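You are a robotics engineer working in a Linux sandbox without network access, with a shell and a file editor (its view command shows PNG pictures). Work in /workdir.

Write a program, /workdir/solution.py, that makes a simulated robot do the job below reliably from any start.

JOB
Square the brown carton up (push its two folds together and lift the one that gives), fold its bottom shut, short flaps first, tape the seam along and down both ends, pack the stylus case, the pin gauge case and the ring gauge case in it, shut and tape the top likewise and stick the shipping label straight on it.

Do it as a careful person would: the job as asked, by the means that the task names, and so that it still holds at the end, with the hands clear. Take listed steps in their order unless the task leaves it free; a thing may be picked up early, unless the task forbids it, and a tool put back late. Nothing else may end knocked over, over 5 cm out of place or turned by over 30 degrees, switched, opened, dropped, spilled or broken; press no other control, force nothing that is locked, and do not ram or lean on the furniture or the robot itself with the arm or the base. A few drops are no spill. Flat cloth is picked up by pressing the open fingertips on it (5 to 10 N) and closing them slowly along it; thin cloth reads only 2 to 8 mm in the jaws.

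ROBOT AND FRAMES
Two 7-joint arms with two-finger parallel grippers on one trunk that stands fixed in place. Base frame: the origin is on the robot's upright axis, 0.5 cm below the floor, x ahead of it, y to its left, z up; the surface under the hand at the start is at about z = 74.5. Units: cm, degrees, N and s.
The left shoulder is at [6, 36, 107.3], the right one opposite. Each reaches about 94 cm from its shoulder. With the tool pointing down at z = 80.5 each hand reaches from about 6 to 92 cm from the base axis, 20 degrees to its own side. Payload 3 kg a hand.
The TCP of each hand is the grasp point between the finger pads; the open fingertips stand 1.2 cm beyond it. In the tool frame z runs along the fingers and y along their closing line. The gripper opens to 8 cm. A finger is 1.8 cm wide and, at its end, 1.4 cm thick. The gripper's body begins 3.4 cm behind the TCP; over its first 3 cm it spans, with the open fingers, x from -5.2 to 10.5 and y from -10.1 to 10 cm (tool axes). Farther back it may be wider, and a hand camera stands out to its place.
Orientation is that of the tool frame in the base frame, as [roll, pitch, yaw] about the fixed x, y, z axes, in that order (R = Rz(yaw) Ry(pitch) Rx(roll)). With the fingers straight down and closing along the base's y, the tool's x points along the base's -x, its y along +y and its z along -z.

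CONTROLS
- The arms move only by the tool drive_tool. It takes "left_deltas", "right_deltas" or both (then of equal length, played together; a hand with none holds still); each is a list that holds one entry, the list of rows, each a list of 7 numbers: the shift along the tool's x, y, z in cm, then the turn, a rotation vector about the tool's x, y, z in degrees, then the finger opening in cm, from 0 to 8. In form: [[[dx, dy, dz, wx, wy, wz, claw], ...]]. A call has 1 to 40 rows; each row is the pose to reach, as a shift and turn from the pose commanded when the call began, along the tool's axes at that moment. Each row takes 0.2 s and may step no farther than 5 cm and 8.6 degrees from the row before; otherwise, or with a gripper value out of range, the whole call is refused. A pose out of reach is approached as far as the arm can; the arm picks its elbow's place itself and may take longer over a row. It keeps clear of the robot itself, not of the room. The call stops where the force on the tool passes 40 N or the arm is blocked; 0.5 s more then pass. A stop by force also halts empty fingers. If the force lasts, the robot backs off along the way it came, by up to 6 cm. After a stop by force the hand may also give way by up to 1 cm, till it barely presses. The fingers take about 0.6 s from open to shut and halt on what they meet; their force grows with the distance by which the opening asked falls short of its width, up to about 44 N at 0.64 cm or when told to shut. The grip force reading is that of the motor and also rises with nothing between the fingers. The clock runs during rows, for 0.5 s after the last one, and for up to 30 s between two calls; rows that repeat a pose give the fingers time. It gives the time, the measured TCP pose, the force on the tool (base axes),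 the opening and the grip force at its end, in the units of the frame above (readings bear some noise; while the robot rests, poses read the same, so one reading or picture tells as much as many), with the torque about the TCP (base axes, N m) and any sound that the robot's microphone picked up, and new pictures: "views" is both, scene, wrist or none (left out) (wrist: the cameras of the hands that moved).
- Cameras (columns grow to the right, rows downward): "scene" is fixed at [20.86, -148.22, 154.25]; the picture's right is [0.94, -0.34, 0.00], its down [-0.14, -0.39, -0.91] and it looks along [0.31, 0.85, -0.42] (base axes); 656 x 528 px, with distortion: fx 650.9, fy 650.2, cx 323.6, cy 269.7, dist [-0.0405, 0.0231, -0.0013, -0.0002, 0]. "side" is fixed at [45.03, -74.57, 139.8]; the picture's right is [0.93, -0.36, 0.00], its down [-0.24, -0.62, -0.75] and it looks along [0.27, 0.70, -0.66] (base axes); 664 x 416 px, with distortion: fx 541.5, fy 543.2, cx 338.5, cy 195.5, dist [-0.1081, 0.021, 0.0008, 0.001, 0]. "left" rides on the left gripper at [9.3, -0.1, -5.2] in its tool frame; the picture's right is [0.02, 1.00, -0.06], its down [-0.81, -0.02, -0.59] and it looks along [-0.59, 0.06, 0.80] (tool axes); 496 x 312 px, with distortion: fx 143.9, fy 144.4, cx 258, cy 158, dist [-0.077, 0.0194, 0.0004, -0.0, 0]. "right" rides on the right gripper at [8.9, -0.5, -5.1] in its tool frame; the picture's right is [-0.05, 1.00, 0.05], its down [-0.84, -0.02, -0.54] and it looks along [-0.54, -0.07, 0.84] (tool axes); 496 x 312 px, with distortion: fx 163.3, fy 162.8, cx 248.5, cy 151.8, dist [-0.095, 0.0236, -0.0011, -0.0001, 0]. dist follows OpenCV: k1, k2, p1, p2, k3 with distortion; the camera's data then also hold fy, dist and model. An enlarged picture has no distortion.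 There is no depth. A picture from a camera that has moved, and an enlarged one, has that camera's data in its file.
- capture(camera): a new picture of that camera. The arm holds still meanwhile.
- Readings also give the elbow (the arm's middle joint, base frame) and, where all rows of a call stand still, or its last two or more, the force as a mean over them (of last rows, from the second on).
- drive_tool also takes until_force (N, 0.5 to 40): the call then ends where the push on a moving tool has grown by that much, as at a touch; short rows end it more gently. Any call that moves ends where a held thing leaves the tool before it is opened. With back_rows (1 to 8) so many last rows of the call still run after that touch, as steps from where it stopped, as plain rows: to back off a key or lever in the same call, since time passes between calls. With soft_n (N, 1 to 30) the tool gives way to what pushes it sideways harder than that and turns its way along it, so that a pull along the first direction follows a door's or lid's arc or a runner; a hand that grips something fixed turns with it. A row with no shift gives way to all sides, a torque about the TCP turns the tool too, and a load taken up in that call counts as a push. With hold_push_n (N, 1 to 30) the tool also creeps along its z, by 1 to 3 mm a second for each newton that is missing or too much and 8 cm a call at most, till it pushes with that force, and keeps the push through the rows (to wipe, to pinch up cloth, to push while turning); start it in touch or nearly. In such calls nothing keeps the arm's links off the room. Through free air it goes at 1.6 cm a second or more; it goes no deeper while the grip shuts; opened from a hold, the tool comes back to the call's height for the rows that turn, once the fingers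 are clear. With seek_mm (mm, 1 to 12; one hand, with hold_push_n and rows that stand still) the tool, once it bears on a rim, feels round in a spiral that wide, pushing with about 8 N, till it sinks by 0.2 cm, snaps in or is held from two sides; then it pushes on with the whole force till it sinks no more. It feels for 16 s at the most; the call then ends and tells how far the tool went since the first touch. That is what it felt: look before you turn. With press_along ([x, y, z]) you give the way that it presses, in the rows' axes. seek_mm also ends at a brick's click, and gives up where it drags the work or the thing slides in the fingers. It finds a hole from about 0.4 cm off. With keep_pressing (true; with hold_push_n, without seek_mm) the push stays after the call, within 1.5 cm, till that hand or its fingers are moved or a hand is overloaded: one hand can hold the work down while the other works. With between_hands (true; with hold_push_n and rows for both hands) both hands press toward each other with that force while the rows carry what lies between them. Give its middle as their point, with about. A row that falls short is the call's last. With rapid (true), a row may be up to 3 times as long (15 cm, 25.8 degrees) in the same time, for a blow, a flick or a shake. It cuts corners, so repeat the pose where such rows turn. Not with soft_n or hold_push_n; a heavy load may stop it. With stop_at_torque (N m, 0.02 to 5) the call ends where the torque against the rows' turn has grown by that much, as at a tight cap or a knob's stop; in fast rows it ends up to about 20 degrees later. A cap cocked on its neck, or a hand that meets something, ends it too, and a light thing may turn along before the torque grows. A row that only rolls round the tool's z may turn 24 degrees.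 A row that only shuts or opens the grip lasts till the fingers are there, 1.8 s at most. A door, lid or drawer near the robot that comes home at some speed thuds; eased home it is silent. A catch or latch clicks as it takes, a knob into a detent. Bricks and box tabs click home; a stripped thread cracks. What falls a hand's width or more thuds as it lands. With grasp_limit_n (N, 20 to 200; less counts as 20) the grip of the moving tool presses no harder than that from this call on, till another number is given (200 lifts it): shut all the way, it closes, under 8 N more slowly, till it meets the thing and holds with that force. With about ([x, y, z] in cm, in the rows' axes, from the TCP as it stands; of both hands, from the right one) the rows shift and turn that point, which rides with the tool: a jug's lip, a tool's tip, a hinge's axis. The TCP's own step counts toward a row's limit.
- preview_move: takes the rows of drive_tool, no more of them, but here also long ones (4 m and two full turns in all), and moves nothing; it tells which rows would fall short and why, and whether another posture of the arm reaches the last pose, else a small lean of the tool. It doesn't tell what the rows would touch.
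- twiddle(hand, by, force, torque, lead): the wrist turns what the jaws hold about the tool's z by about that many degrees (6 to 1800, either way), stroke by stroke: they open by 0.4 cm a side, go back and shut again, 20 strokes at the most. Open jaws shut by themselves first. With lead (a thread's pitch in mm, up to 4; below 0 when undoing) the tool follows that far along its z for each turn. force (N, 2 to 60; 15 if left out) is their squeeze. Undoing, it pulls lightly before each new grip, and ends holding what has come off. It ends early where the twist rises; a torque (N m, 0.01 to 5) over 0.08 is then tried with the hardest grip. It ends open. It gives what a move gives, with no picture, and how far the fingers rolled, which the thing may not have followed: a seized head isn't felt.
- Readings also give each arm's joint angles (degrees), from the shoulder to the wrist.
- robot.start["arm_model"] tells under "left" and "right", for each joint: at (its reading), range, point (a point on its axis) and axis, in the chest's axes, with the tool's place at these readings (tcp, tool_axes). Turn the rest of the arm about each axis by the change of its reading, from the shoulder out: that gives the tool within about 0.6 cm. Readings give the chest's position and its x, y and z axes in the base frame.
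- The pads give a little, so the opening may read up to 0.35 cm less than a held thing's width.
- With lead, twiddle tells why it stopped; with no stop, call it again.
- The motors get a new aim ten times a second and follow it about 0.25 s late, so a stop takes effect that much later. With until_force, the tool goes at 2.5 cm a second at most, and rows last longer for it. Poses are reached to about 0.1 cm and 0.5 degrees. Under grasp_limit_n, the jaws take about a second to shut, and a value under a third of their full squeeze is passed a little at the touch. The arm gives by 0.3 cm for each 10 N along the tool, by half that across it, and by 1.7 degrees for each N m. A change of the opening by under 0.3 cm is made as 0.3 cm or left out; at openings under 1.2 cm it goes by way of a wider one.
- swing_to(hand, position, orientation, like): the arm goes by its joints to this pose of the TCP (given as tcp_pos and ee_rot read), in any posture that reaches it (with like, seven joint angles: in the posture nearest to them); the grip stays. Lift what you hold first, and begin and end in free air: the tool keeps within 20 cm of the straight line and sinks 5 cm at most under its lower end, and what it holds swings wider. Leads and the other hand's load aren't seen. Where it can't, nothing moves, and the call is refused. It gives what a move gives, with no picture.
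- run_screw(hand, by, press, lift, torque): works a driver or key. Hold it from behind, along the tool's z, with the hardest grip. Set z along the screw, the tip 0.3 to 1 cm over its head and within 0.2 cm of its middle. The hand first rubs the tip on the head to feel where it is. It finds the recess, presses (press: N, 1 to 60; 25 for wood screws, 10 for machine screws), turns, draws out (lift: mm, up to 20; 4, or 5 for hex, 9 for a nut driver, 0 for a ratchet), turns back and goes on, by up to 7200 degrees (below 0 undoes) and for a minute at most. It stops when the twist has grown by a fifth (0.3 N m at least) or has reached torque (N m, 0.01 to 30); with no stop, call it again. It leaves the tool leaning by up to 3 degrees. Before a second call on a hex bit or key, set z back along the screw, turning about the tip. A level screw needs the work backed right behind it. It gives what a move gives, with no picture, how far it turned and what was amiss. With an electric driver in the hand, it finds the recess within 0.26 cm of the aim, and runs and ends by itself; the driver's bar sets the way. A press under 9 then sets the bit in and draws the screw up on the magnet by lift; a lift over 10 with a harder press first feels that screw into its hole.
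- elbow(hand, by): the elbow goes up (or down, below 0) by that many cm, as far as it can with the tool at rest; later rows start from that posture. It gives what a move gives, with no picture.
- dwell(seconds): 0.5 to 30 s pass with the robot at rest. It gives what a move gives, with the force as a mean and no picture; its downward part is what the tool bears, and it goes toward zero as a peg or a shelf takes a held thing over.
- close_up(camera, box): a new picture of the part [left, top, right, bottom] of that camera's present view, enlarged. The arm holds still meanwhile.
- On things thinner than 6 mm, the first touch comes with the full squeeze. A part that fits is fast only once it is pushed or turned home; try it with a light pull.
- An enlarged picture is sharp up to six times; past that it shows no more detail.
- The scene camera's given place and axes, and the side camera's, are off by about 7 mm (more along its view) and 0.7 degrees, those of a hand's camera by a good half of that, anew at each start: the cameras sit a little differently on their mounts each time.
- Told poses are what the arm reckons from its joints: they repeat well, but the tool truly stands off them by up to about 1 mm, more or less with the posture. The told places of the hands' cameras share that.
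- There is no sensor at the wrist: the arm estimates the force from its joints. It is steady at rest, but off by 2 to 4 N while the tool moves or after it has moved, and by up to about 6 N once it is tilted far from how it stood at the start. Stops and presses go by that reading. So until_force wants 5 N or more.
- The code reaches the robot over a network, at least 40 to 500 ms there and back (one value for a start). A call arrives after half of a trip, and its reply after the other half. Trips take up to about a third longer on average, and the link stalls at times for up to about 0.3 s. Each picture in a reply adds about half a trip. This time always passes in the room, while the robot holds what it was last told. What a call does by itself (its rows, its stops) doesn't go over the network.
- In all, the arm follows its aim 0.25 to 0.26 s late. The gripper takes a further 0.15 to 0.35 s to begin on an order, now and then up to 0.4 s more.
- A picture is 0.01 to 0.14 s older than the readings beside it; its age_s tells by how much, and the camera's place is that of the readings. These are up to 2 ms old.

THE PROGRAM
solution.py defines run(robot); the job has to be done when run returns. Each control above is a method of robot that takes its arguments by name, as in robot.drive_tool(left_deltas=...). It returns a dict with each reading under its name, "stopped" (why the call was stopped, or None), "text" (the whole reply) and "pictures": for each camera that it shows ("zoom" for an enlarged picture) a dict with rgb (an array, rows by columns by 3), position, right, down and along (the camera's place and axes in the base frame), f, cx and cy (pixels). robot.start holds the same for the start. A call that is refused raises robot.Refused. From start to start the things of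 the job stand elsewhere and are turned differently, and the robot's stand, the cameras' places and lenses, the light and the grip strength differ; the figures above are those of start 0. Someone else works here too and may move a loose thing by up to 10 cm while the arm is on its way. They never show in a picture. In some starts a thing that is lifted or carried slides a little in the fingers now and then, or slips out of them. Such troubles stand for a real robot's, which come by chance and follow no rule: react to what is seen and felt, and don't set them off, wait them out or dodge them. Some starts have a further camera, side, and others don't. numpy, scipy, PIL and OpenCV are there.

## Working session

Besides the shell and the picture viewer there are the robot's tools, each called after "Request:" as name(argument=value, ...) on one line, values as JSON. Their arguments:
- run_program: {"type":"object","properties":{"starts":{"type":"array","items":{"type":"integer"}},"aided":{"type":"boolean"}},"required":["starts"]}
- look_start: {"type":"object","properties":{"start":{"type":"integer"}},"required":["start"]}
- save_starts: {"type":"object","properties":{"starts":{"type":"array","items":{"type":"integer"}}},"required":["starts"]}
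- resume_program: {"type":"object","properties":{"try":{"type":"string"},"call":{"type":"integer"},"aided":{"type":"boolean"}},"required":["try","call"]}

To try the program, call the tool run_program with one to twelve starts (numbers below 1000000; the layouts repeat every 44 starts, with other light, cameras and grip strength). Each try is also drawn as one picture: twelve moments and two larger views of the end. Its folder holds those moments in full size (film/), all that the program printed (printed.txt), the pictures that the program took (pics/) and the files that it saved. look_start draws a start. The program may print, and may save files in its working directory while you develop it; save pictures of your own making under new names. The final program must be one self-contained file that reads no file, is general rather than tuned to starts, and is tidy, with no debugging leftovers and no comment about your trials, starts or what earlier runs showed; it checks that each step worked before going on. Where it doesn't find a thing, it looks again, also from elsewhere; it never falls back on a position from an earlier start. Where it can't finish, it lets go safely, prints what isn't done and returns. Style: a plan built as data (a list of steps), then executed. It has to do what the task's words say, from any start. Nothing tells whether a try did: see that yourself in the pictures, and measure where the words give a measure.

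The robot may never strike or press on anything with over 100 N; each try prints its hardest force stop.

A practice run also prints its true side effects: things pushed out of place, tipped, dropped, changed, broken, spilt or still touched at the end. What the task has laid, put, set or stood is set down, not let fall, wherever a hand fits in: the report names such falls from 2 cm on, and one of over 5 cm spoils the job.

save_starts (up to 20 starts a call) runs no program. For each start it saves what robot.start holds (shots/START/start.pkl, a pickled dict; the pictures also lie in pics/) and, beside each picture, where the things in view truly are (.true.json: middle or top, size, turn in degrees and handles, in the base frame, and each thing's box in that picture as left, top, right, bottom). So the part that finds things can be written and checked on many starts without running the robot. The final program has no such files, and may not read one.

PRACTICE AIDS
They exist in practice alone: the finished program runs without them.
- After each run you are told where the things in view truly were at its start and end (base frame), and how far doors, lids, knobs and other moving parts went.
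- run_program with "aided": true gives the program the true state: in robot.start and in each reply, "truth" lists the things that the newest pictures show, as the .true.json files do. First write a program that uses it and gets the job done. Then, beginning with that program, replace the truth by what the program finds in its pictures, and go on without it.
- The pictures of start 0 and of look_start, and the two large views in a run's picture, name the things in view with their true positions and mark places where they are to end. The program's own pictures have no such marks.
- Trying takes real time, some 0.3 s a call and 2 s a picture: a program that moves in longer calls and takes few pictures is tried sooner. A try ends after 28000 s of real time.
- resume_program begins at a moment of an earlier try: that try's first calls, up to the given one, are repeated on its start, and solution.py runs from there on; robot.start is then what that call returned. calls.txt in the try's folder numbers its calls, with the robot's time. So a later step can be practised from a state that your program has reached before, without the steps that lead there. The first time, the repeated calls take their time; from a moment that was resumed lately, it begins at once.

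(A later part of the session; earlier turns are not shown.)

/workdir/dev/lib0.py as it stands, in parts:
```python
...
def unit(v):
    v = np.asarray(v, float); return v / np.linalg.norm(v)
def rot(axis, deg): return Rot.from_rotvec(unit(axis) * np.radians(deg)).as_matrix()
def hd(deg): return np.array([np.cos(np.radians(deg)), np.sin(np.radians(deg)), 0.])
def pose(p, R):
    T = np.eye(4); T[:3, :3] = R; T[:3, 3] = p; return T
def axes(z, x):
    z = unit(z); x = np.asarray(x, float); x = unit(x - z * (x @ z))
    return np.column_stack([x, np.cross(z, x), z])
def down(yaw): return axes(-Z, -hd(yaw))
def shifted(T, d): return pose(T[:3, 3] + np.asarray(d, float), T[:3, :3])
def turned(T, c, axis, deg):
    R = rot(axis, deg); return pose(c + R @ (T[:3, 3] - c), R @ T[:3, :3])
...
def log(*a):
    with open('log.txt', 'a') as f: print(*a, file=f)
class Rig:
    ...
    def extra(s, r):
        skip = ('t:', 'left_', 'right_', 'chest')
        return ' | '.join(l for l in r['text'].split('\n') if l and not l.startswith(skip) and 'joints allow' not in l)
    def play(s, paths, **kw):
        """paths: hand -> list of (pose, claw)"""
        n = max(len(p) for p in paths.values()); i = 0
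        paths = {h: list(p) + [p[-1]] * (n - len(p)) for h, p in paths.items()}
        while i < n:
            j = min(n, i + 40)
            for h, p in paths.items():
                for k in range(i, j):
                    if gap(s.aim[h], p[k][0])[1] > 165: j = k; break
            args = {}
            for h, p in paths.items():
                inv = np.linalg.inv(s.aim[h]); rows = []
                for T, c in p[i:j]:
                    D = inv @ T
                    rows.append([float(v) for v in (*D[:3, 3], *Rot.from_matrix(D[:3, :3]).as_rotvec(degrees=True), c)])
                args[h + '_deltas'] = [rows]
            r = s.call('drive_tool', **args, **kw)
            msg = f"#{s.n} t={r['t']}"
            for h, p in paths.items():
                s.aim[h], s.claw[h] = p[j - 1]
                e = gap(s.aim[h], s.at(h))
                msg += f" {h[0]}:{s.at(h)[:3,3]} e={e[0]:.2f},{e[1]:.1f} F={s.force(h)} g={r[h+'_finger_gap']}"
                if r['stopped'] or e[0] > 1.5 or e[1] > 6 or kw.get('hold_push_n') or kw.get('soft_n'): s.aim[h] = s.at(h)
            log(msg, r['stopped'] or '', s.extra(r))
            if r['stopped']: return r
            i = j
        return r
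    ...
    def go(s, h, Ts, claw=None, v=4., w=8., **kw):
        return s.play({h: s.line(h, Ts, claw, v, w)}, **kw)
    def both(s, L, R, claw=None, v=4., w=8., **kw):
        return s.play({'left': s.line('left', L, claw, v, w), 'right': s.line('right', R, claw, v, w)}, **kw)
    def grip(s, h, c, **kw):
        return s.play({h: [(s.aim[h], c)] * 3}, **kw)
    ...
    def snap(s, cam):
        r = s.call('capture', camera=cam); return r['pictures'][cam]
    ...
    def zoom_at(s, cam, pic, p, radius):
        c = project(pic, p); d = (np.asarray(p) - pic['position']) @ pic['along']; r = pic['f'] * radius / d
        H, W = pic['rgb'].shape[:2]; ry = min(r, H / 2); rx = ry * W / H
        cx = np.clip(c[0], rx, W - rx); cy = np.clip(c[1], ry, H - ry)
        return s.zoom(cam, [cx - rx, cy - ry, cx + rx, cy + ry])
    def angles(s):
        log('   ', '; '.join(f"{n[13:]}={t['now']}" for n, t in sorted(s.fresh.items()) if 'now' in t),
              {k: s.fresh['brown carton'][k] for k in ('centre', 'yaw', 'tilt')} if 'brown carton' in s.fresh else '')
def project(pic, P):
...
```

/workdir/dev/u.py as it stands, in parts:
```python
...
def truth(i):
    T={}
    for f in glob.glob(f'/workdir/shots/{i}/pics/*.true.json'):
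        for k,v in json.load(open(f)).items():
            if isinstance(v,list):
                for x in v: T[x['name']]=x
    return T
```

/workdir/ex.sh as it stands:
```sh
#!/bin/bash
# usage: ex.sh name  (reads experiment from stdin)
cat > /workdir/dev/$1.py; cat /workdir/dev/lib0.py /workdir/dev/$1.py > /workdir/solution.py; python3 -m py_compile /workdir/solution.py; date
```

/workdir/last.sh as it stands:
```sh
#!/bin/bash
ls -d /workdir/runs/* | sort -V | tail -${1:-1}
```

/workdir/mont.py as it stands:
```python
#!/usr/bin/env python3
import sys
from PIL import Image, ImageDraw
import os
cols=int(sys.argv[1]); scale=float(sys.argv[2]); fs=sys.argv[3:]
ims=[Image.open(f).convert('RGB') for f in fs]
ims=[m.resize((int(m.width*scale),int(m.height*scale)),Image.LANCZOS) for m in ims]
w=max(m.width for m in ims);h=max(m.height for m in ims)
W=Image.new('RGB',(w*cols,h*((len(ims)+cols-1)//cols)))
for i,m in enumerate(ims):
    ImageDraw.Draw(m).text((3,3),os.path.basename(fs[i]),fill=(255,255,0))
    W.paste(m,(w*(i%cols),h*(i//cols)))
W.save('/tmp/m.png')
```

```bash
cd /workdir; R=$(./last.sh); cat $R/log.txt | cut -c1-330; ./mont.py 3 1 $R/pics/*zoom*.png
```

```text
{'name': 'brown carton', 'centre': [64.6, -13.0, 75.0], 'size': [19.7, 10.1, 0.4], 'yaw': -87.0, 'tilt': 0, 'foot_top_z': [74.8, 75.2]} {'name': 'brown carton inside', 'top': [60.2, -13.2, 82.4], 'size': [18.5, 13.2], 'yaw': -87.0}
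{'name': 'brown carton back bottom flap', 'centre': [56.6, -27.9, 75.9], 'handles': [[54.0, -31.2, 75.9]], 'moves': 'turns', 'axis': [0.05, -1.0, 0.0], 'pivot': [60.3, -27.7, 75.9], 'now': 0.0, 'shut_open': [90.0, 0.0]}
{'name': 'brown carton right bottom flap', 'centre': [57.2, -30.5, 75.3], 'handles': [[54.2, -28.3, 75.2]], 'moves': 'turns', 'axis': [-0.05, 1.0, -0.03], 'pivot': [60.8, -30.3, 75.3], 'now': -0.0, 'shut_open': [90.0, 0.0]}
{'name': 'brown carton back wall', 'centre': [65.3, -27.4, 75.9], 'moves': 'turns', 'axis': [-1.0, -0.05, 0.0], 'pivot': [65.9, -37.2, 75.7], 'now': 178.0, 'shut_open': [90.0, 0.0]}
{'name': 'brown carton right wall', 'centre': [65.5, -30.1, 75.3], 'moves': 'turns', 'axis': [-1.0, -0.05, 0.0], 'pivot': [65.1, -22.8, 75.2], 'now': 2.0, 'shut_open': [90.0, 0.0]}
{'name': 'brown carton front bottom flap', 'centre': [55.9, -13.5, 75.0], 'handles': [[52.9, -10.4, 75.0]], 'moves': 'turns', 'axis': [-0.05, 1.0, 0.0], 'pivot': [59.6, -13.3, 75.0], 'now': 0.0, 'shut_open': [90.0, 0.0]}
{'name': 'brown carton left bottom flap', 'centre': [56.1, -10.8, 75.7], 'handles': [[53.4, -13.3, 75.7]], 'moves': 'turns', 'axis': [0.05, -1.0, 0.03], 'pivot': [59.8, -10.6, 75.7], 'now': 0.0, 'shut_open': [90.0, 0.0]}
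{'name': 'brown carton back top flap', 'centre': [74.0, -27.0, 75.9], 'handles': [[76.9, -26.8, 75.9]], 'moves': 'turns', 'axis': [-0.05, 1.0, 0.0], 'pivot': [70.4, -27.2, 75.9], 'now': 0.0, 'shut_open': [90.0, 0.0]}
{'name': 'brown carton right top flap', 'centre': [73.8, -29.6, 75.3], 'handles': [[76.6, -29.5, 75.3]], 'moves': 'turns', 'axis': [0.05, -1.0, 0.03], 'pivot': [70.1, -29.8, 75.3], 'now': -0.0, 'shut_open': [90.0, 0.0]}
{'name': 'brown carton left wall', 'centre': [64.5, -10.4, 75.7], 'moves': 'turns', 'axis': [-1.0, -0.05, 0.0], 'pivot': [64.8, -17.6, 75.7], 'now': 2.0, 'shut_open': [90.0, 0.0]}
{'name': 'brown carton front top flap', 'centre': [73.3, -12.6, 75.0], 'handles': [[76.1, -12.4, 75.0]], 'moves': 'turns', 'axis': [0.05, -1.0, 0.0], 'pivot': [69.6, -12.7, 75.0], 'now': 0.0, 'shut_open': [90.0, 0.0]}
#1 t=3.6 l:[55.   12.03 94.97] e=0.04,0.0 F=[-0.4  0.5  0.7] g=8.0 r:[ 55.01 -18.    96.03] e=0.03,0.4 F=[ 2.5  2.8 -0.3] g=8.0  
#4 t=7.5 l:[55.01 11.99 94.99] e=0.02,0.2 F=[0.4 0.  0.3] g=8.0  
#6 t=10.4 l:[63.93 -0.63 82.74] e=0.07,0.2 F=[-0.5  0.5  1.2] g=8.0 r:[ 66.03 -39.3   82.84] e=0.07,0.2 F=[ 0.1  0.9 -0.7] g=8.0  
#7 t=11.7 l:[64.02 -0.6  79.36] e=2.06,0.3 F=[-0.3 -0.9  1.8] g=8.0 r:[ 65.97 -39.32  79.26] e=1.96,0.1 F=[-0.9  1.  -0.8] g=8.0 stopped in row 2 (left hand): the force on the tool passed its limit at 65 N (the readings are from after the stop); the commanded pose is now the measured one stops so far: 1, the hardest at 65 N | st
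#8 t=13.1 l:[63.92 -0.56 79.37] e=3.01,0.1 F=[-0.8  0.8  0.1] g=8.0 stopped in row 3 (left hand): the force on the tool changed by as much as was asked; the commanded pose now lies on the row's line, as far along as the tool got stops so far: 1, the hardest at 65 N | stopped in row 3 (left hand): the force on the tool changed by
#9 t=14.1 l:[63.93 -0.62 79.54] e=0.06,0.2 F=[-0.5  0.6 -0.7] g=8.0  stops so far: 1, the hardest at 65 N
#10 t=17.9 r:[ 65.93 -39.36  76.4 ] e=0.15,0.1 F=[-0.2  2.3  0.6] g=8.0  stops so far: 1, the hardest at 65 N
#11 t=18.8 r:[ 65.94 -39.4   76.56] e=0.17,0.1 F=[-0.5  1.5  0.1] g=8.0  stops so far: 1, the hardest at 65 N
#12 t=20.6 l:[64.02 -2.   79.47] e=0.07,0.1 F=[-0.3  0.3 -0.5] g=8.0  stops so far: 1, the hardest at 65 N
#13 t=25.6 r:[ 65.78 -35.34  76.58] e=0.17,0.1 F=[-0.9  1.  -0.6] g=8.0  stops so far: 1, the hardest at 65 N
    back top flap=0.0; back wall=178.0; front bottom flap=0.0; front top flap=0.0; left bottom flap=0.0; left top flap=0.0; left wall=2.0; right bottom flap=-0.0; right top flap=-0.0; right wall=2.0 {'centre': [64.2, -10.2, 75.0], 'yaw': -87.0, 'tilt': 0}
#14 t=27.5 r:[ 65.69 -34.68  80.14] e=0.16,0.1 F=[1.7 1.2 0. ] g=8.0  stops so far: 1, the hardest at 65 N
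    back top flap=0.0; back wall=178.0; front bottom flap=0.0; front top flap=0.0; left bottom flap=0.0; left top flap=0.0; left wall=2.0; right bottom flap=-0.0; right top flap=-0.0; right wall=2.0 {'centre': [64.2, -10.0, 75.0], 'yaw': -87.0, 'tilt': 0}
    back top flap=0.0; back wall=178.0; front bottom flap=0.0; front top flap=0.0; left bottom flap=0.0; left top flap=0.0; left wall=2.0; right bottom flap=-0.0; right top flap=-0.0; right wall=2.0 {'centre': [64.2, -10.0, 75.0], 'yaw': -87.0, 'tilt': 0}
#16 t=29.6 r:[ 65.59 -33.29  83.49] e=0.19,0.1 F=[ 1.3  1.8 -1.2] g=8.0  stops so far: 1, the hardest at 65 N
    back top flap=0.0; back wall=178.0; front bottom flap=0.0; front top flap=0.0; left bottom flap=0.0; left top flap=0.0; left wall=2.0; right bottom flap=-0.0; right top flap=-0.0; right wall=2.0 {'centre': [64.2, -10.0, 75.0], 'yaw': -87.0, 'tilt': 0}
    back top flap=0.0; back wall=178.0; front bottom flap=0.0; front top flap=0.0; left bottom flap=0.0; left top flap=0.0; left wall=2.0; right bottom flap=-0.0; right top flap=-0.0; right wall=2.0 {'centre': [64.2, -10.0, 75.0], 'yaw': -87.0, 'tilt': 0}
#18 t=31.8 r:[ 65.45 -31.14  86.3 ] e=0.17,0.1 F=[-1.   1.5  0.6] g=8.0  stops so far: 1, the hardest at 65 N
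    back top flap=0.0; back wall=178.0; front bottom flap=0.0; front top flap=0.0; left bottom flap=0.0; left top flap=0.0; left wall=2.0; right bottom flap=-0.0; right top flap=-0.0; right wall=2.0 {'centre': [64.2, -10.0, 75.0], 'yaw': -87.0, 'tilt': 0}
    back top flap=0.0; back wall=178.0; front bottom flap=0.0; front top flap=0.0; left bottom flap=0.0; left top flap=0.0; left wall=2.0; right bottom flap=-0.0; right top flap=-0.0; right wall=2.0 {'centre': [64.2, -10.0, 75.0], 'yaw': -87.0, 'tilt': 0}
#20 t=34.0 r:[ 65.35 -28.28  88.43] e=0.09,0.1 F=[ 0.   2.1 -1.7] g=8.0  stops so far: 1, the hardest at 65 N
    back top flap=0.0; back wall=178.0; front bottom flap=0.0; front top flap=0.0; left bottom flap=0.0; left top flap=0.0; left wall=2.0; right bottom flap=-0.0; right top flap=-0.0; right wall=2.0 {'centre': [64.2, -10.0, 75.0], 'yaw': -87.0, 'tilt': 0}
    back top flap=0.0; back wall=178.0; front bottom flap=0.0; front top flap=0.0; left bottom flap=0.0; left top flap=0.0; left wall=2.0; right bottom flap=-0.0; right top flap=-0.0; right wall=2.0 {'centre': [64.2, -10.0, 75.0], 'yaw': -87.0, 'tilt': 0}
#22 t=37.1 r:[ 65.82 -38.29  88.49] e=0.17,0.1 F=[-0.3  1.5  0.3] g=8.0  stops so far: 1, the hardest at 65 N
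    back top flap=0.0; back wall=178.0; front bottom flap=0.0; front top flap=0.0; left bottom flap=0.0; left top flap=0.0; left wall=2.0; right bottom flap=-0.0; right top flap=-0.0; right wall=2.0 {'centre': [64.2, -10.0, 75.0], 'yaw': -87.0, 'tilt': 0}
```

View /tmp/m.png

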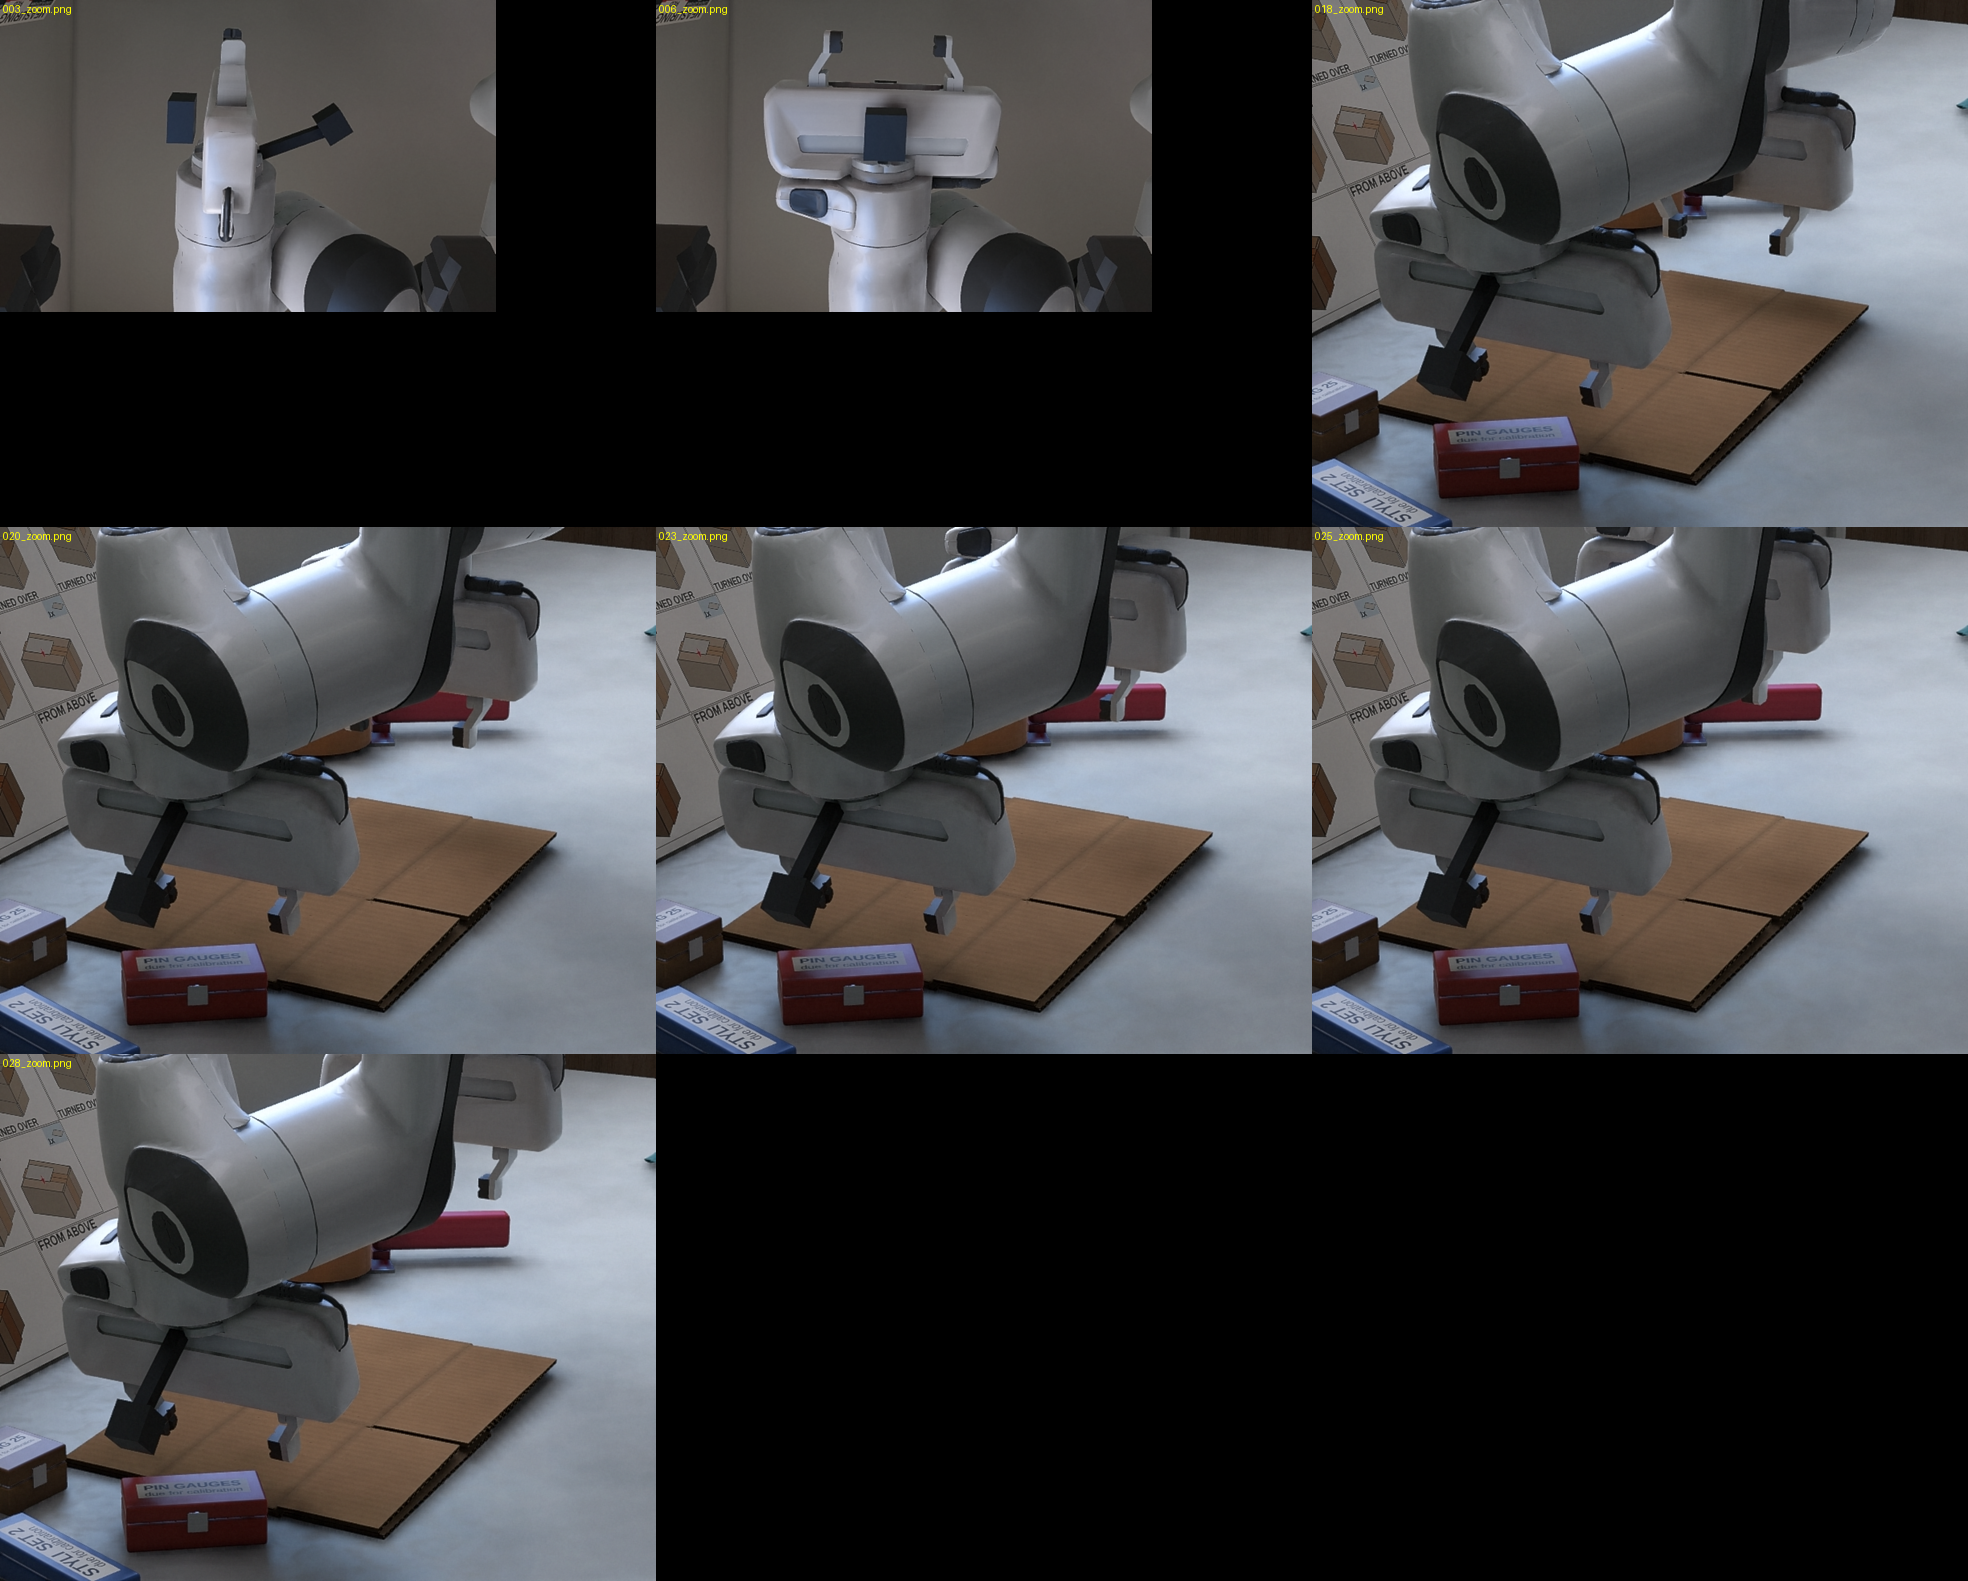

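```bash
cd /workdir && python3 - <<'E'
s=open('dev/lib0.py').read()
s=s.replace("log(msg, r['stopped'] or '', s.extra(r))","log(msg, s.extra(r)[:160])").replace("skip = ('t:',","skip = ('stops so far', 't:',")
s=s.replace("""'; '.join(f"{n[13:]}={t['now']}" for""","""' '.join(f"{''.join(w[0] for w in n[13:].split()[:2])}={t['now']:.0f}" for""")
s=s.replace("{k: s.fresh['brown carton'][k] for k in ('centre', 'yaw', 'tilt')}","[s.fresh['brown carton'][k] for k in ('centre', 'yaw', 'tilt')]")
open('dev/lib0.py','w').write(s)
E
./ex.sh e2 <<'E'
def run(robot):
    g = Rig(robot)
    t = g.truth['brown carton']
    c = np.array(t['centre']); e = hd(t['yaw']); z0 = t['foot_top_z'][0]; c[2] = z0
    L = t['size'][0]; W = g.truth['brown carton inside']['size'][1] + 1.2
    m = c + e * W / 2
    g.go('right', pose(m + 3.5 * Z, down(3)))
    g.go('right', pose(m + 1 * Z, down(3)), v=.2, until_force=8)
    g.go('right', turned(shifted(g.aim['right'], [-8, -4, -.1]), m + [-8, -4, 0], Z, -3), v=1, views='scene'); g.angles()
    g.go('right', shifted(g.aim['right'], 8 * Z))
    t = g.truth['brown carton']
    c = np.array(t['centre']); e = hd(t['yaw']); c[2] = z0
    A = c - e * L / 2; Hn = c + e * L / 2
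    RL = axes(-Z + e * np.tan(np.radians(18)), -e); RR = axes(-Z, e)
    g.both(pose(A - 2.5 * e + 8 * Z, RL), pose(Hn + (W + 2.5) * e + 8 * Z, RR))
    g.both(pose(A - 2.5 * e + 2.5 * Z, RL), pose(Hn + (W + 2.5) * e + 2.5 * Z, RR))
    for h in ('left', 'right'):
        g.go(h, shifted(g.aim[h], -3 * Z), v=.2, until_force=6)
        g.go(h, shifted(g.aim[h], .15 * Z))
    g.go('left', shifted(g.aim['left'], 1.2 * e), v=.3)
    g.go('right', shifted(g.aim['right'], -4 * e), v=.2, until_force=6, views='scene'); g.angles()
    T0 = g.aim['right']; r = W
    pic = g.r['pictures']['scene']
    for th0 in range(0, 75, 15):
        g.go('right', [shifted(T0, (r - .2) * (e * np.cos(x) + Z * np.sin(x)) - r * e) for x in np.radians(np.arange(th0 + 3, th0 + 16, 3))])
        g.zoom_at('scene', pic, Hn + 5 * Z, 20); g.angles()
    g.go('right', shifted(g.aim['right'], 14 * e), v=1)
    g.zoom_at('scene', pic, Hn + 5 * Z, 20); g.angles()
E
```

```text
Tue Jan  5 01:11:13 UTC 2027
```

Request:
run_program(starts=[2], aided=true)

```text
start 2: the program ran to its end; ended at 40 s after 24 calls; force stops 0; side effects: parcel left is still touched; picture: runs/006_start2/film.png
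truly, at the start (base frame, cm): brown carton middle [64.6, -13.0, 75.0], turned -87.0 degrees; stylus case middle [64.8, 15.0, 76.2], turned -15.0 degrees; brown carton inside top [60.2, -13.2, 82.4], turned -87.0 degrees; pin gauge case middle [62.2, 3.1, 76.4], turned -134.0 degrees; ring gauge case middle [76.2, 5.6, 76.5], turned -95.0 degrees; shipping label middle [86.7, 12.5, 82.4], turned -100.0 degrees; brown carton back bottom flap middle [56.6, -27.9, 75.9], turned to 0.0 degrees (shut 90.0, open 0.0); brown carton right bottom flap middle [57.2, -30.5, 75.3], turned to -0.0 degrees (shut 90.0, open 0.0); brown carton back wall middle [65.3, -27.4, 75.9], turned to 178.0 degrees (shut 90.0, open 0.0); brown carton right wall middle [65.5, -30.1, 75.3], turned to 2.0 degrees (shut 90.0, open 0.0); brown carton front bottom flap middle [55.9, -13.5, 75.0], turned to 0.0 degrees (shut 90.0, open 0.0); brown carton left bottom flap middle [56.1, -10.8, 75.7], turned to 0.0 degrees (shut 90.0, open 0.0); brown carton back top flap middle [74.0, -27.0, 75.9], turned to 0.0 degrees (shut 90.0, open 0.0); brown carton right top flap middle [73.8, -29.6, 75.3], turned to -0.0 degrees (shut 90.0, open 0.0); brown carton left wall middle [64.5, -10.4, 75.7], turned to 2.0 degrees (shut 90.0, open 0.0); brown carton front top flap middle [73.3, -12.6, 75.0], turned to 0.0 degrees (shut 90.0, open 0.0)
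truly, at the end (base frame, cm): brown carton middle [59.0, -15.9, 75.0], turned -90.0 degrees; stylus case middle [64.8, 15.0, 76.2], turned -15.0 degrees; brown carton inside top [54.6, -15.9, 82.4], turned -90.0 degrees; pin gauge case middle [62.2, 3.1, 76.4], turned -134.0 degrees; ring gauge case middle [76.2, 5.6, 76.5], turned -95.0 degrees; shipping label middle [86.7, 12.5, 82.4], turned -100.0 degrees; brown carton left wall middle [59.0, -13.2, 75.7], turned to 2.0 degrees (shut 90.0, open 0.0); brown carton left bottom flap middle [50.7, -13.2, 75.7], turned to 0.0 degrees (shut 90.0, open 0.0); brown carton left top flap middle [67.4, -13.2, 75.7], turned to 0.0 degrees (shut 90.0, open 0.0); brown carton front bottom flap middle [50.3, -15.9, 75.0], turned to 0.0 degrees (shut 90.0, open 0.0); brown carton front top flap middle [67.7, -15.9, 75.0], turned to 0.0 degrees (shut 90.0, open 0.0); brown carton right wall middle [59.0, -32.9, 75.3], turned to 2.0 degrees (shut 90.0, open 0.0); brown carton back wall middle [59.0, -30.3, 75.9], turned to 178.0 degrees (shut 90.0, open 0.0); brown carton right bottom flap middle [50.7, -32.9, 75.3], turned to -0.0 degrees (shut 90.0, open 0.0); brown carton right top flap middle [67.4, -32.9, 75.3], turned to -0.0 degrees (shut 90.0, open 0.0); brown carton back bottom flap middle [50.3, -30.3, 75.9], turned to 0.0 degrees (shut 90.0, open 0.0)
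truly, parts that move: brown carton back bottom flap turns from 90 (shut) to 0 (open) degrees: 0 at the start, 0 to 0 on the way, 0 at the end; brown carton right bottom flap turns from 90 (shut) to 0 (open) degrees: -0 at the start, -0 to -0 on the way, -0 at the end; brown carton back wall turns from 90 (shut) to 0 (open) degrees: 178 at the start, 178 to 178 on the way, 178 at the end; brown carton right wall turns from 90 (shut) to 0 (open) degrees: 2 at the start, 2 to 2 on the way, 2 at the end; brown carton front bottom flap turns from 90 (shut) to 0 (open) degrees: 0 at the start, 0 to 0 on the way, 0 at the end; brown carton left bottom flap turns from 90 (shut) to 0 (open) degrees: 0 at the start, 0 to 0 on the way, 0 at the end; brown carton back top flap turns from 90 (shut) to 0 (open) degrees: 0 at the start, 0 to 0 on the way, 0 at the end; brown carton right top flap turns from 90 (shut) to 0 (open) degrees: -0 at the start, -0 to -0 on the way, -0 at the end
```

```bash
cd /workdir; R=$(./last.sh); cat $R/log.txt | cut -c1-230; ./mont.py 3 .7 $R/pics/*zoom*.png
```

```text
#1 t=2.5 r:[ 65.01 -20.13  78.34] e=0.08,0.2 F=[-0.6  1.2 -0.1] g=8.0 
#2 t=4.9 r:[ 65.01 -20.16  77.31] e=1.51,0.1 F=[-0.3  2.6  0.1] g=8.0 stopped in row 8 (right hand): the force on the tool changed by as much as was asked; the commanded pose now lies on the row's line, as far along as the tool go
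#3 t=7.5 r:[ 57.05 -24.24  77.3 ] e=0.13,0.3 F=[0.1 2.9 3.2] g=8.0 
    bb=0 bt=0 bw=178 fb=0 ft=0 lb=0 lw=2 rb=-0 rt=-0 rw=2 [[59.1, -16.2, 75.0], -90.0, 0]
#4 t=8.8 r:[ 57.01 -24.2   85.19] e=0.04,0.2 F=[-0.5  0.7  0.2] g=8.0 
#5 t=11.9 l:[59.05 -3.76 82.75] e=0.11,0.3 F=[-0.6  0.8 -0.8] g=8.0 r:[ 58.99 -42.91  82.8 ] e=0.04,0.4 F=[-1.1  2.7  1.6] g=8.0 
#6 t=13.1 l:[59.02 -3.79 77.28] e=0.07,0.1 F=[-1.2  0.1  0.2] g=8.0 r:[ 58.98 -43.    77.3 ] e=0.05,0.2 F=[-1.3  2.8  0.4] g=8.0 
#7 t=15.5 l:[59.05 -3.8  76.3 ] e=2.00,0.1 F=[-0.8  0.1  0.5] g=8.0 stopped in row 8 (left hand): the force on the tool changed by as much as was asked; the commanded pose now lies on the row's line, as far along as the tool got
#8 t=16.4 l:[58.99 -3.84 76.4 ] e=0.09,0.1 F=[-0.6 -0.3 -0.4] g=8.0 
#9 t=19.0 r:[ 58.97 -42.91  76.09] e=1.79,0.2 F=[0.6 1.9 0.4] g=8.0 stopped in row 9 (right hand): the force on the tool changed by as much as was asked; the commanded pose now lies on the row's line, as far along as the tool go
#10 t=19.9 r:[ 58.88 -42.95  76.2 ] e=0.11,0.0 F=[-0.6  2.6  0.5] g=8.0 
#11 t=21.8 l:[58.97 -5.07 76.38] e=0.13,0.1 F=[-1.2  0.4  0.6] g=8.0 
#12 t=24.9 r:[ 58.94 -41.11  76.23] e=2.20,0.0 F=[-1.4  1.1 -1.2] g=8.0 stopped in row 12 (right hand): the force on the tool changed by as much as was asked; the commanded pose now lies on the row's line, as far along as the tool
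    bb=0 bt=0 bw=178 fb=0 lb=0 lt=0 lw=2 rb=-0 rt=-0 rw=2 [[59.0, -15.9, 75.0], -90.0, 0]
#13 t=26.8 r:[ 58.91 -40.49  79.87] e=0.08,0.0 F=[-0.4  2.2  0.1] g=8.0 
    bb=0 bt=0 bw=178 fb=0 lb=0 lt=0 lw=2 rb=-0 rt=-0 rw=2 [[59.0, -15.8, 75.0], -90.0, 0]
#15 t=28.9 r:[ 58.91 -39.03  83.29] e=0.05,0.1 F=[-0.5  1.5  0. ] g=8.0 
    bb=0 bw=178 fb=0 ft=0 lb=0 lt=0 lw=2 rb=-0 rt=-0 rw=2 [[59.0, -15.8, 75.0], -90.0, 0]
#17 t=31.1 r:[ 58.92 -36.72  86.3 ] e=0.05,0.0 F=[-0.5  0.4 -0.4] g=8.0 
    bb=0 bw=178 fb=0 ft=0 lb=0 lt=0 lw=2 rb=-0 rt=-0 rw=2 [[59.0, -15.8, 75.0], -90.0, 0]
#19 t=33.3 r:[ 58.88 -33.84  88.51] e=0.07,0.0 F=[0.8 2.6 1.1] g=8.0 
    bb=0 bw=178 fb=0 ft=0 lb=0 lt=0 lw=2 rb=-0 rt=-0 rw=2 [[59.0, -15.8, 75.0], -90.0, 0]
#21 t=35.5 r:[ 58.92 -30.39  89.91] e=0.04,0.0 F=[-0.5  1.   0. ] g=8.0 
    bb=0 bt=0 bw=178 fb=0 ft=0 lb=0 lt=0 lw=2 rb=-0 rw=2 [[59.0, -15.9, 75.0], -90.0, 0]
#23 t=39.6 r:[ 58.92 -44.42  89.93] e=0.04,0.1 F=[0.5 1.7 0.1] g=8.0 
    bb=0 bw=178 fb=0 ft=0 lb=0 lt=0 lw=2 rb=-0 rt=-0 rw=2 [[59.0, -15.9, 75.0], -90.0, 0]
```

View /tmp/m.png

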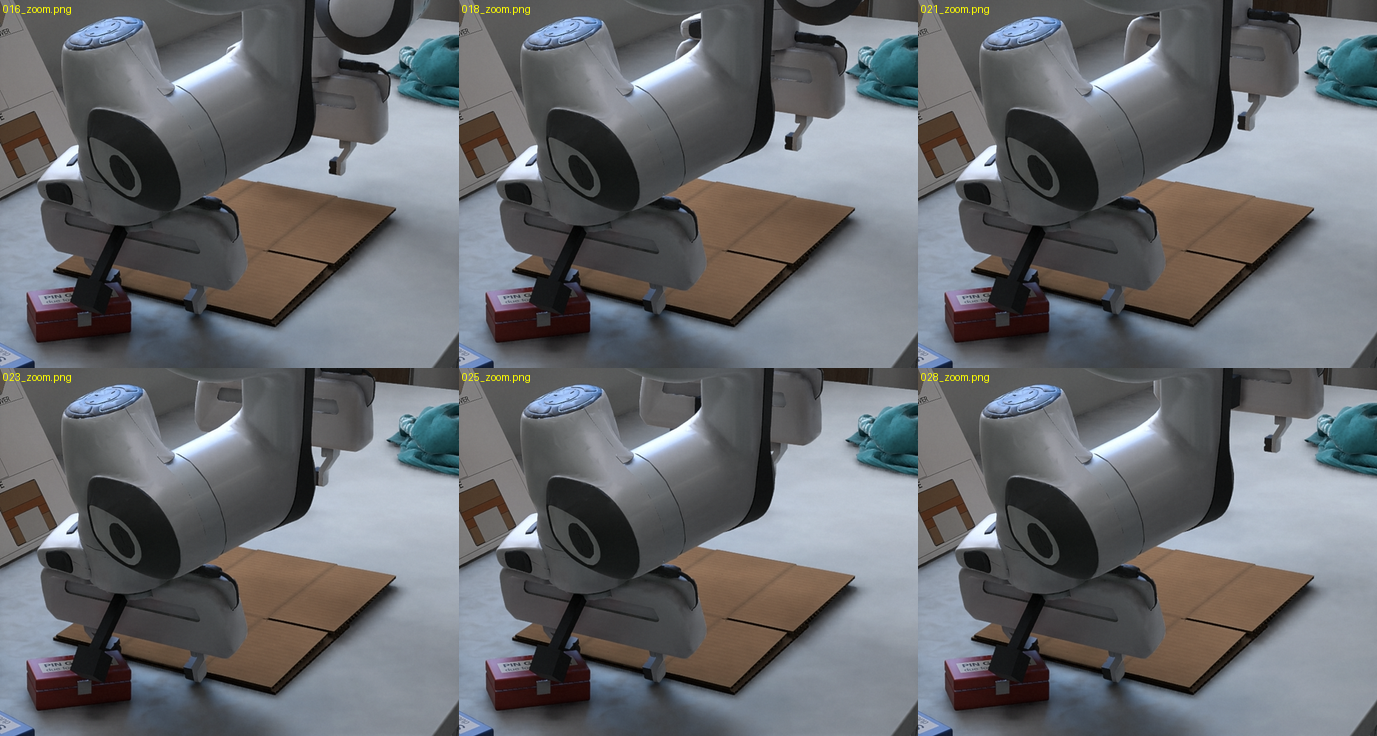

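```bash
cd /workdir && sed -i 's/s.extra(r)\[:160\]/s.extra(r).replace("the force on the tool changed by as much as was asked; the commanded pose now lies on the row'"'"'s line, as far along as the tool got", "TOUCH")[:160]/' dev/lib0.py && ./ex.sh e3 <<'E'
def run(robot):
    g = Rig(robot)
    e = hd(-90); r = W = 14.4; Hn = np.array([59, -25.8, 74.8])
    pic = g.r['pictures']['scene']
    for k in range(3):
        g.go('right', shifted(g.aim['right'], -.2 * e))
    T0 = g.aim['right']
    for th0, th1 in ((0,4),(4,15),(15,30),(30,45),(45,60),(60,75)):
        g.go('right', [shifted(T0, r * (e * np.cos(x) + Z * np.sin(x)) - r * e) for x in np.radians(np.linspace(th0, th1, 6)[1:])])
        g.zoom_at('scene', pic, Hn + 5 * Z, 20); g.angles()
    g.go('right', shifted(g.aim['right'], 14 * e), v=1)
    g.zoom_at('scene', pic, Hn + 5 * Z, 20); g.angles()
E
```

```text
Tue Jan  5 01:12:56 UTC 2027
```

Request:
resume_program(try="006_start2", call=12, aided=true)

```text
start 2: the program ran to its end; ended at 45 s after 17 calls; force stops 1, the hardest at 44 N; side effects: parcel left is still touched; parcel left bottom is still touched; parcel left top is still touched; picture: runs/007_start2/film.png
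truly, at the start (base frame, cm): brown carton middle [64.6, -13.0, 75.0], turned -87.0 degrees; stylus case middle [64.8, 15.0, 76.2], turned -15.0 degrees; brown carton inside top [60.2, -13.2, 82.4], turned -87.0 degrees; pin gauge case middle [62.2, 3.1, 76.4], turned -134.0 degrees; ring gauge case middle [76.2, 5.6, 76.5], turned -95.0 degrees; shipping label middle [86.7, 12.5, 82.4], turned -100.0 degrees; brown carton back bottom flap middle [56.6, -27.9, 75.9], turned to 0.0 degrees (shut 90.0, open 0.0); brown carton right bottom flap middle [57.2, -30.5, 75.3], turned to -0.0 degrees (shut 90.0, open 0.0); brown carton back wall middle [65.3, -27.4, 75.9], turned to 178.0 degrees (shut 90.0, open 0.0); brown carton right wall middle [65.5, -30.1, 75.3], turned to 2.0 degrees (shut 90.0, open 0.0); brown carton front bottom flap middle [55.9, -13.5, 75.0], turned to 0.0 degrees (shut 90.0, open 0.0); brown carton left bottom flap middle [56.1, -10.8, 75.7], turned to 0.0 degrees (shut 90.0, open 0.0); brown carton back top flap middle [74.0, -27.0, 75.9], turned to 0.0 degrees (shut 90.0, open 0.0); brown carton right top flap middle [73.8, -29.6, 75.3], turned to -0.0 degrees (shut 90.0, open 0.0); brown carton left wall middle [64.5, -10.4, 75.7], turned to 2.0 degrees (shut 90.0, open 0.0); brown carton front top flap middle [73.3, -12.6, 75.0], turned to 0.0 degrees (shut 90.0, open 0.0)
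truly, at the end (base frame, cm): brown carton middle [59.3, -12.7, 75.0], turned -91.0 degrees; stylus case middle [64.8, 15.0, 76.2], turned -15.0 degrees; brown carton inside top [54.8, -12.6, 82.4], turned -91.0 degrees; pin gauge case middle [62.2, 3.1, 76.4], turned -134.0 degrees; ring gauge case middle [76.2, 5.6, 76.5], turned -95.0 degrees; shipping label middle [86.7, 12.5, 82.4], turned -100.0 degrees; brown carton left wall middle [59.3, -10.1, 75.7], turned to 2.0 degrees (shut 90.0, open 0.0); brown carton left top flap middle [67.6, -10.2, 75.7], turned to 0.1 degrees (shut 90.0, open 0.0); brown carton left bottom flap middle [51.0, -10.0, 75.7], turned to 0.1 degrees (shut 90.0, open 0.0); brown carton front top flap middle [68.0, -12.8, 75.0], turned to 0.1 degrees (shut 90.0, open 0.0); brown carton front bottom flap middle [50.6, -12.6, 75.0], turned to 0.1 degrees (shut 90.0, open 0.0); brown carton right wall middle [59.1, -29.8, 75.3], turned to 2.0 degrees (shut 90.0, open 0.0); brown carton back wall middle [59.1, -27.1, 75.9], turned to 178.0 degrees (shut 90.0, open 0.0); brown carton right top flap middle [67.4, -29.9, 75.3], turned to 0.0 degrees (shut 90.0, open 0.0); brown carton right bottom flap middle [50.7, -29.7, 75.3], turned to -0.0 degrees (shut 90.0, open 0.0); brown carton back top flap middle [67.8, -27.2, 75.9], turned to 0.4 degrees (shut 90.0, open 0.0)
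truly, parts that move: brown carton back bottom flap turns from 90 (shut) to 0 (open) degrees: 0 at the start, 0 to 0.4 on the way, 0.4 at the end; brown carton right bottom flap turns from 90 (shut) to 0 (open) degrees: -0 at the start, -0 to -0 on the way, -0 at the end; brown carton back wall turns from 90 (shut) to 0 (open) degrees: 178 at the start, 178 to 178 on the way, 178 at the end; brown carton right wall turns from 90 (shut) to 0 (open) degrees: 2 at the start, 2 to 2 on the way, 2 at the end; brown carton front bottom flap turns from 90 (shut) to 0 (open) degrees: 0 at the start, 0 to 0.1 on the way, 0.1 at the end; brown carton left bottom flap turns from 90 (shut) to 0 (open) degrees: 0 at the start, 0 to 0.1 on the way, 0.1 at the end; brown carton back top flap turns from 90 (shut) to 0 (open) degrees: 0 at the start, 0 to 0.4 on the way, 0.4 at the end; brown carton right top flap turns from 90 (shut) to 0 (open) degrees: -0 at the start, -0 to -0 on the way, 0 at the end
```

```bash
cd /workdir; R=$(./last.sh); cat $R/log.txt | cut -c1-230; ./mont.py 4 .6 $R/pics/*zoom*.png
```

```text
#1 t=26.0 r:[ 58.94 -41.06  76.21] e=0.17,0.1 F=[-0.2 -0.7 -0.5] g=8.0 
#2 t=27.0 r:[ 58.9  -40.89  76.24] e=0.20,0.2 F=[-0.5 -2.6 -1.2] g=8.0 
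#3 t=27.9 r:[ 58.9  -40.72  76.27] e=0.24,0.2 F=[ 0.  -4.5 -0.3] g=8.0 
#4 t=29.7 r:[ 58.9  -40.67  77.19] e=0.22,0.2 F=[ 1.8 -2.7 -1.1] g=8.0 
    bb=0 bw=178 fb=0 ft=0 lb=0 lt=0 lw=2 rb=-0 rt=-0 rw=2 [[59.0, -15.5, 75.3], -90.0, 2]
#6 t=31.9 r:[ 58.89 -40.36  79.98] e=0.36,0.3 F=[-0.2 -4.9  0.5] g=8.0 
    bb=0 bw=178 fb=0 ft=0 lb=0 lt=0 lw=2 rb=-0 rt=-0 rw=2 [[59.1, -15.4, 76.1], -90.0, 6]
#8 t=34.1 r:[ 58.9  -39.16  83.45] e=0.60,0.5 F=[  1.  -12.7   0.7] g=8.0 
    bb=0 bw=178 fb=0 ft=0 lb=0 lt=0 lw=2 rb=-0 rt=-0 rw=2 [[59.1, -14.6, 77.1], -90.0, 12]
#10 t=36.2 r:[ 58.97 -37.44  86.79] e=1.23,0.7 F=[  0.7 -24.4   7.9] g=8.0 
    bb=0 bw=178 fb=0 ft=0 lb=0 lt=0 lw=2 rb=-0 rt=-0 rw=2 [[59.2, -13.6, 78.1], -90.0, 18]
#12 t=38.2 r:[ 59.08 -36.23  88.53] e=2.95,0.9 F=[-0.7  1.2  1.2] g=8.0 stopped in row 5 (right hand): the force on the tool passed its limit at 44 N (the readings are from after the stop); the commanded pose is now the measured o
    bt=0 bw=178 fb=0 ft=0 lb=0 lt=0 lw=2 rb=-0 rt=0 rw=2 [[59.3, -12.7, 75.0], -91.0, 0]
#14 t=40.4 r:[ 58.92 -29.85  90.15] e=0.04,0.1 F=[ 0.3  1.1 -0.2] g=8.0 
    bb=0 bt=0 bw=178 fb=0 ft=0 lb=0 lt=0 lw=2 rb=-0 rw=2 [[59.3, -12.7, 75.0], -91.0, 0]
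#16 t=44.3 r:[ 58.92 -43.92  90.09] e=0.12,0.1 F=[0.1 1.9 0.1] g=8.0 
    bt=0 bw=178 fb=0 ft=0 lb=0 lt=0 lw=2 rb=-0 rt=0 rw=2 [[59.3, -12.7, 75.0], -91.0, 0]
```

View /tmp/m.png

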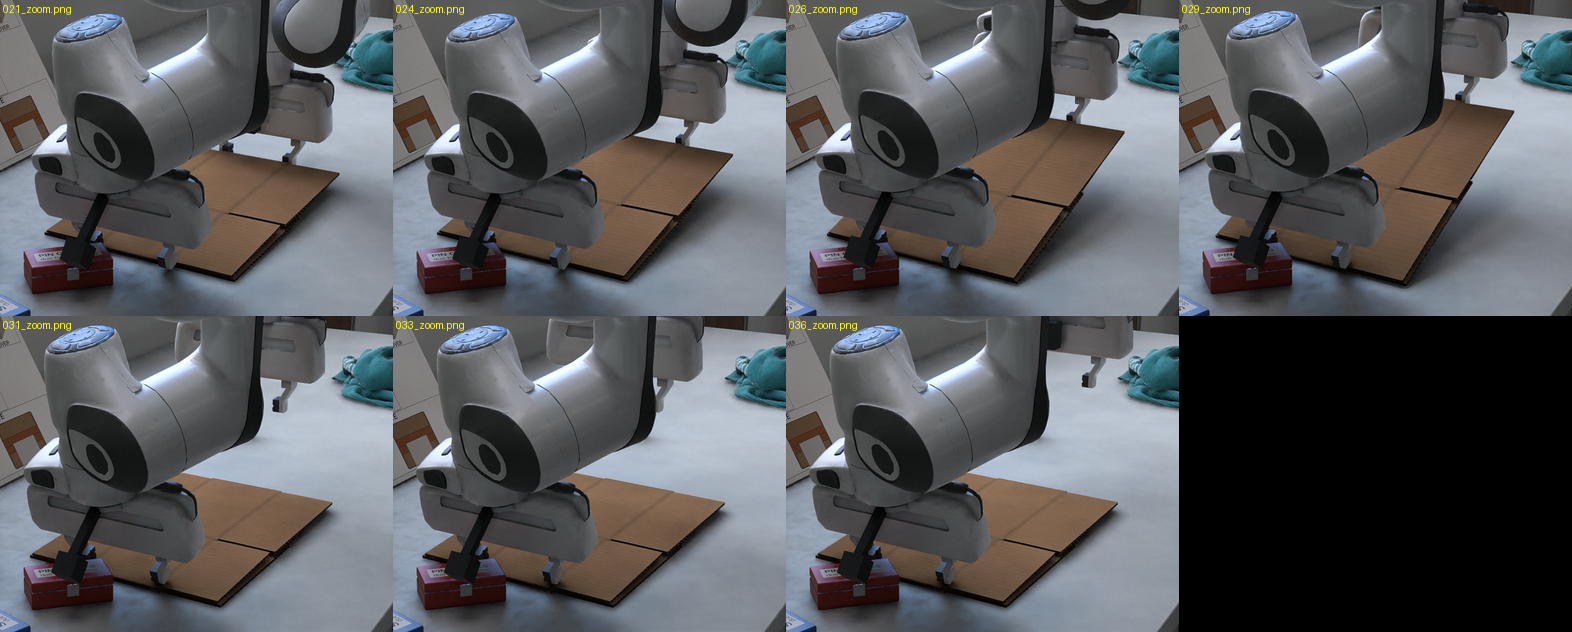

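```bash
cd /workdir && cat >> dev/lib0.py <<'E'
def campose(target, d, dist, x):
    d = unit(d); R = axes(d, x) @ rot([0, 1, 0], 34)
    return pose(np.asarray(target) - d * dist - R @ np.array([9, 0, -5.1]), R)
E
./ex.sh e3 <<'E'
def run(robot):
    g = Rig(robot)
    e = hd(-90); X = hd(0); c = np.array([59.1, -16.2, 74.8]); L = 19.7; W = 14.4
    A = c - e * L / 2; B = A + (L + W) * e
    for P in (A, c + e * 7, B):
        g.go('right', pose(P - 16 * X + 2.5 * Z, down(0) @ rot([0, 1, 0], -15)))
        pic = g.snap('right'); g.zoom_at('right', pic, P - 11 * X + .6 * Z, 2.2)
    g.go('right', shifted(g.aim['right'], 15 * Z))
    P = np.array([55, 0, 95.])
    g.both(pose(P, down(0)), campose(P - [0, 4, -1], [0, 1, 0], 19, Z))
    pic = g.snap('right'); g.zoom_at('right', pic, P - [0, 4, -1], 3)
    g.go('left', pose(P + [4, -4, 0], down(-90)))
    g.zoom_at('right', pic, P - [0, 4, -1], 3)
    g.go('left', pose(P + [0, -4, 0], down(-90)), claw=0); g.grip('left', 0)
    g.zoom_at('right', pic, P - [0, 4, -1], 3)
E
```

```text
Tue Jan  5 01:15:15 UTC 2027
```

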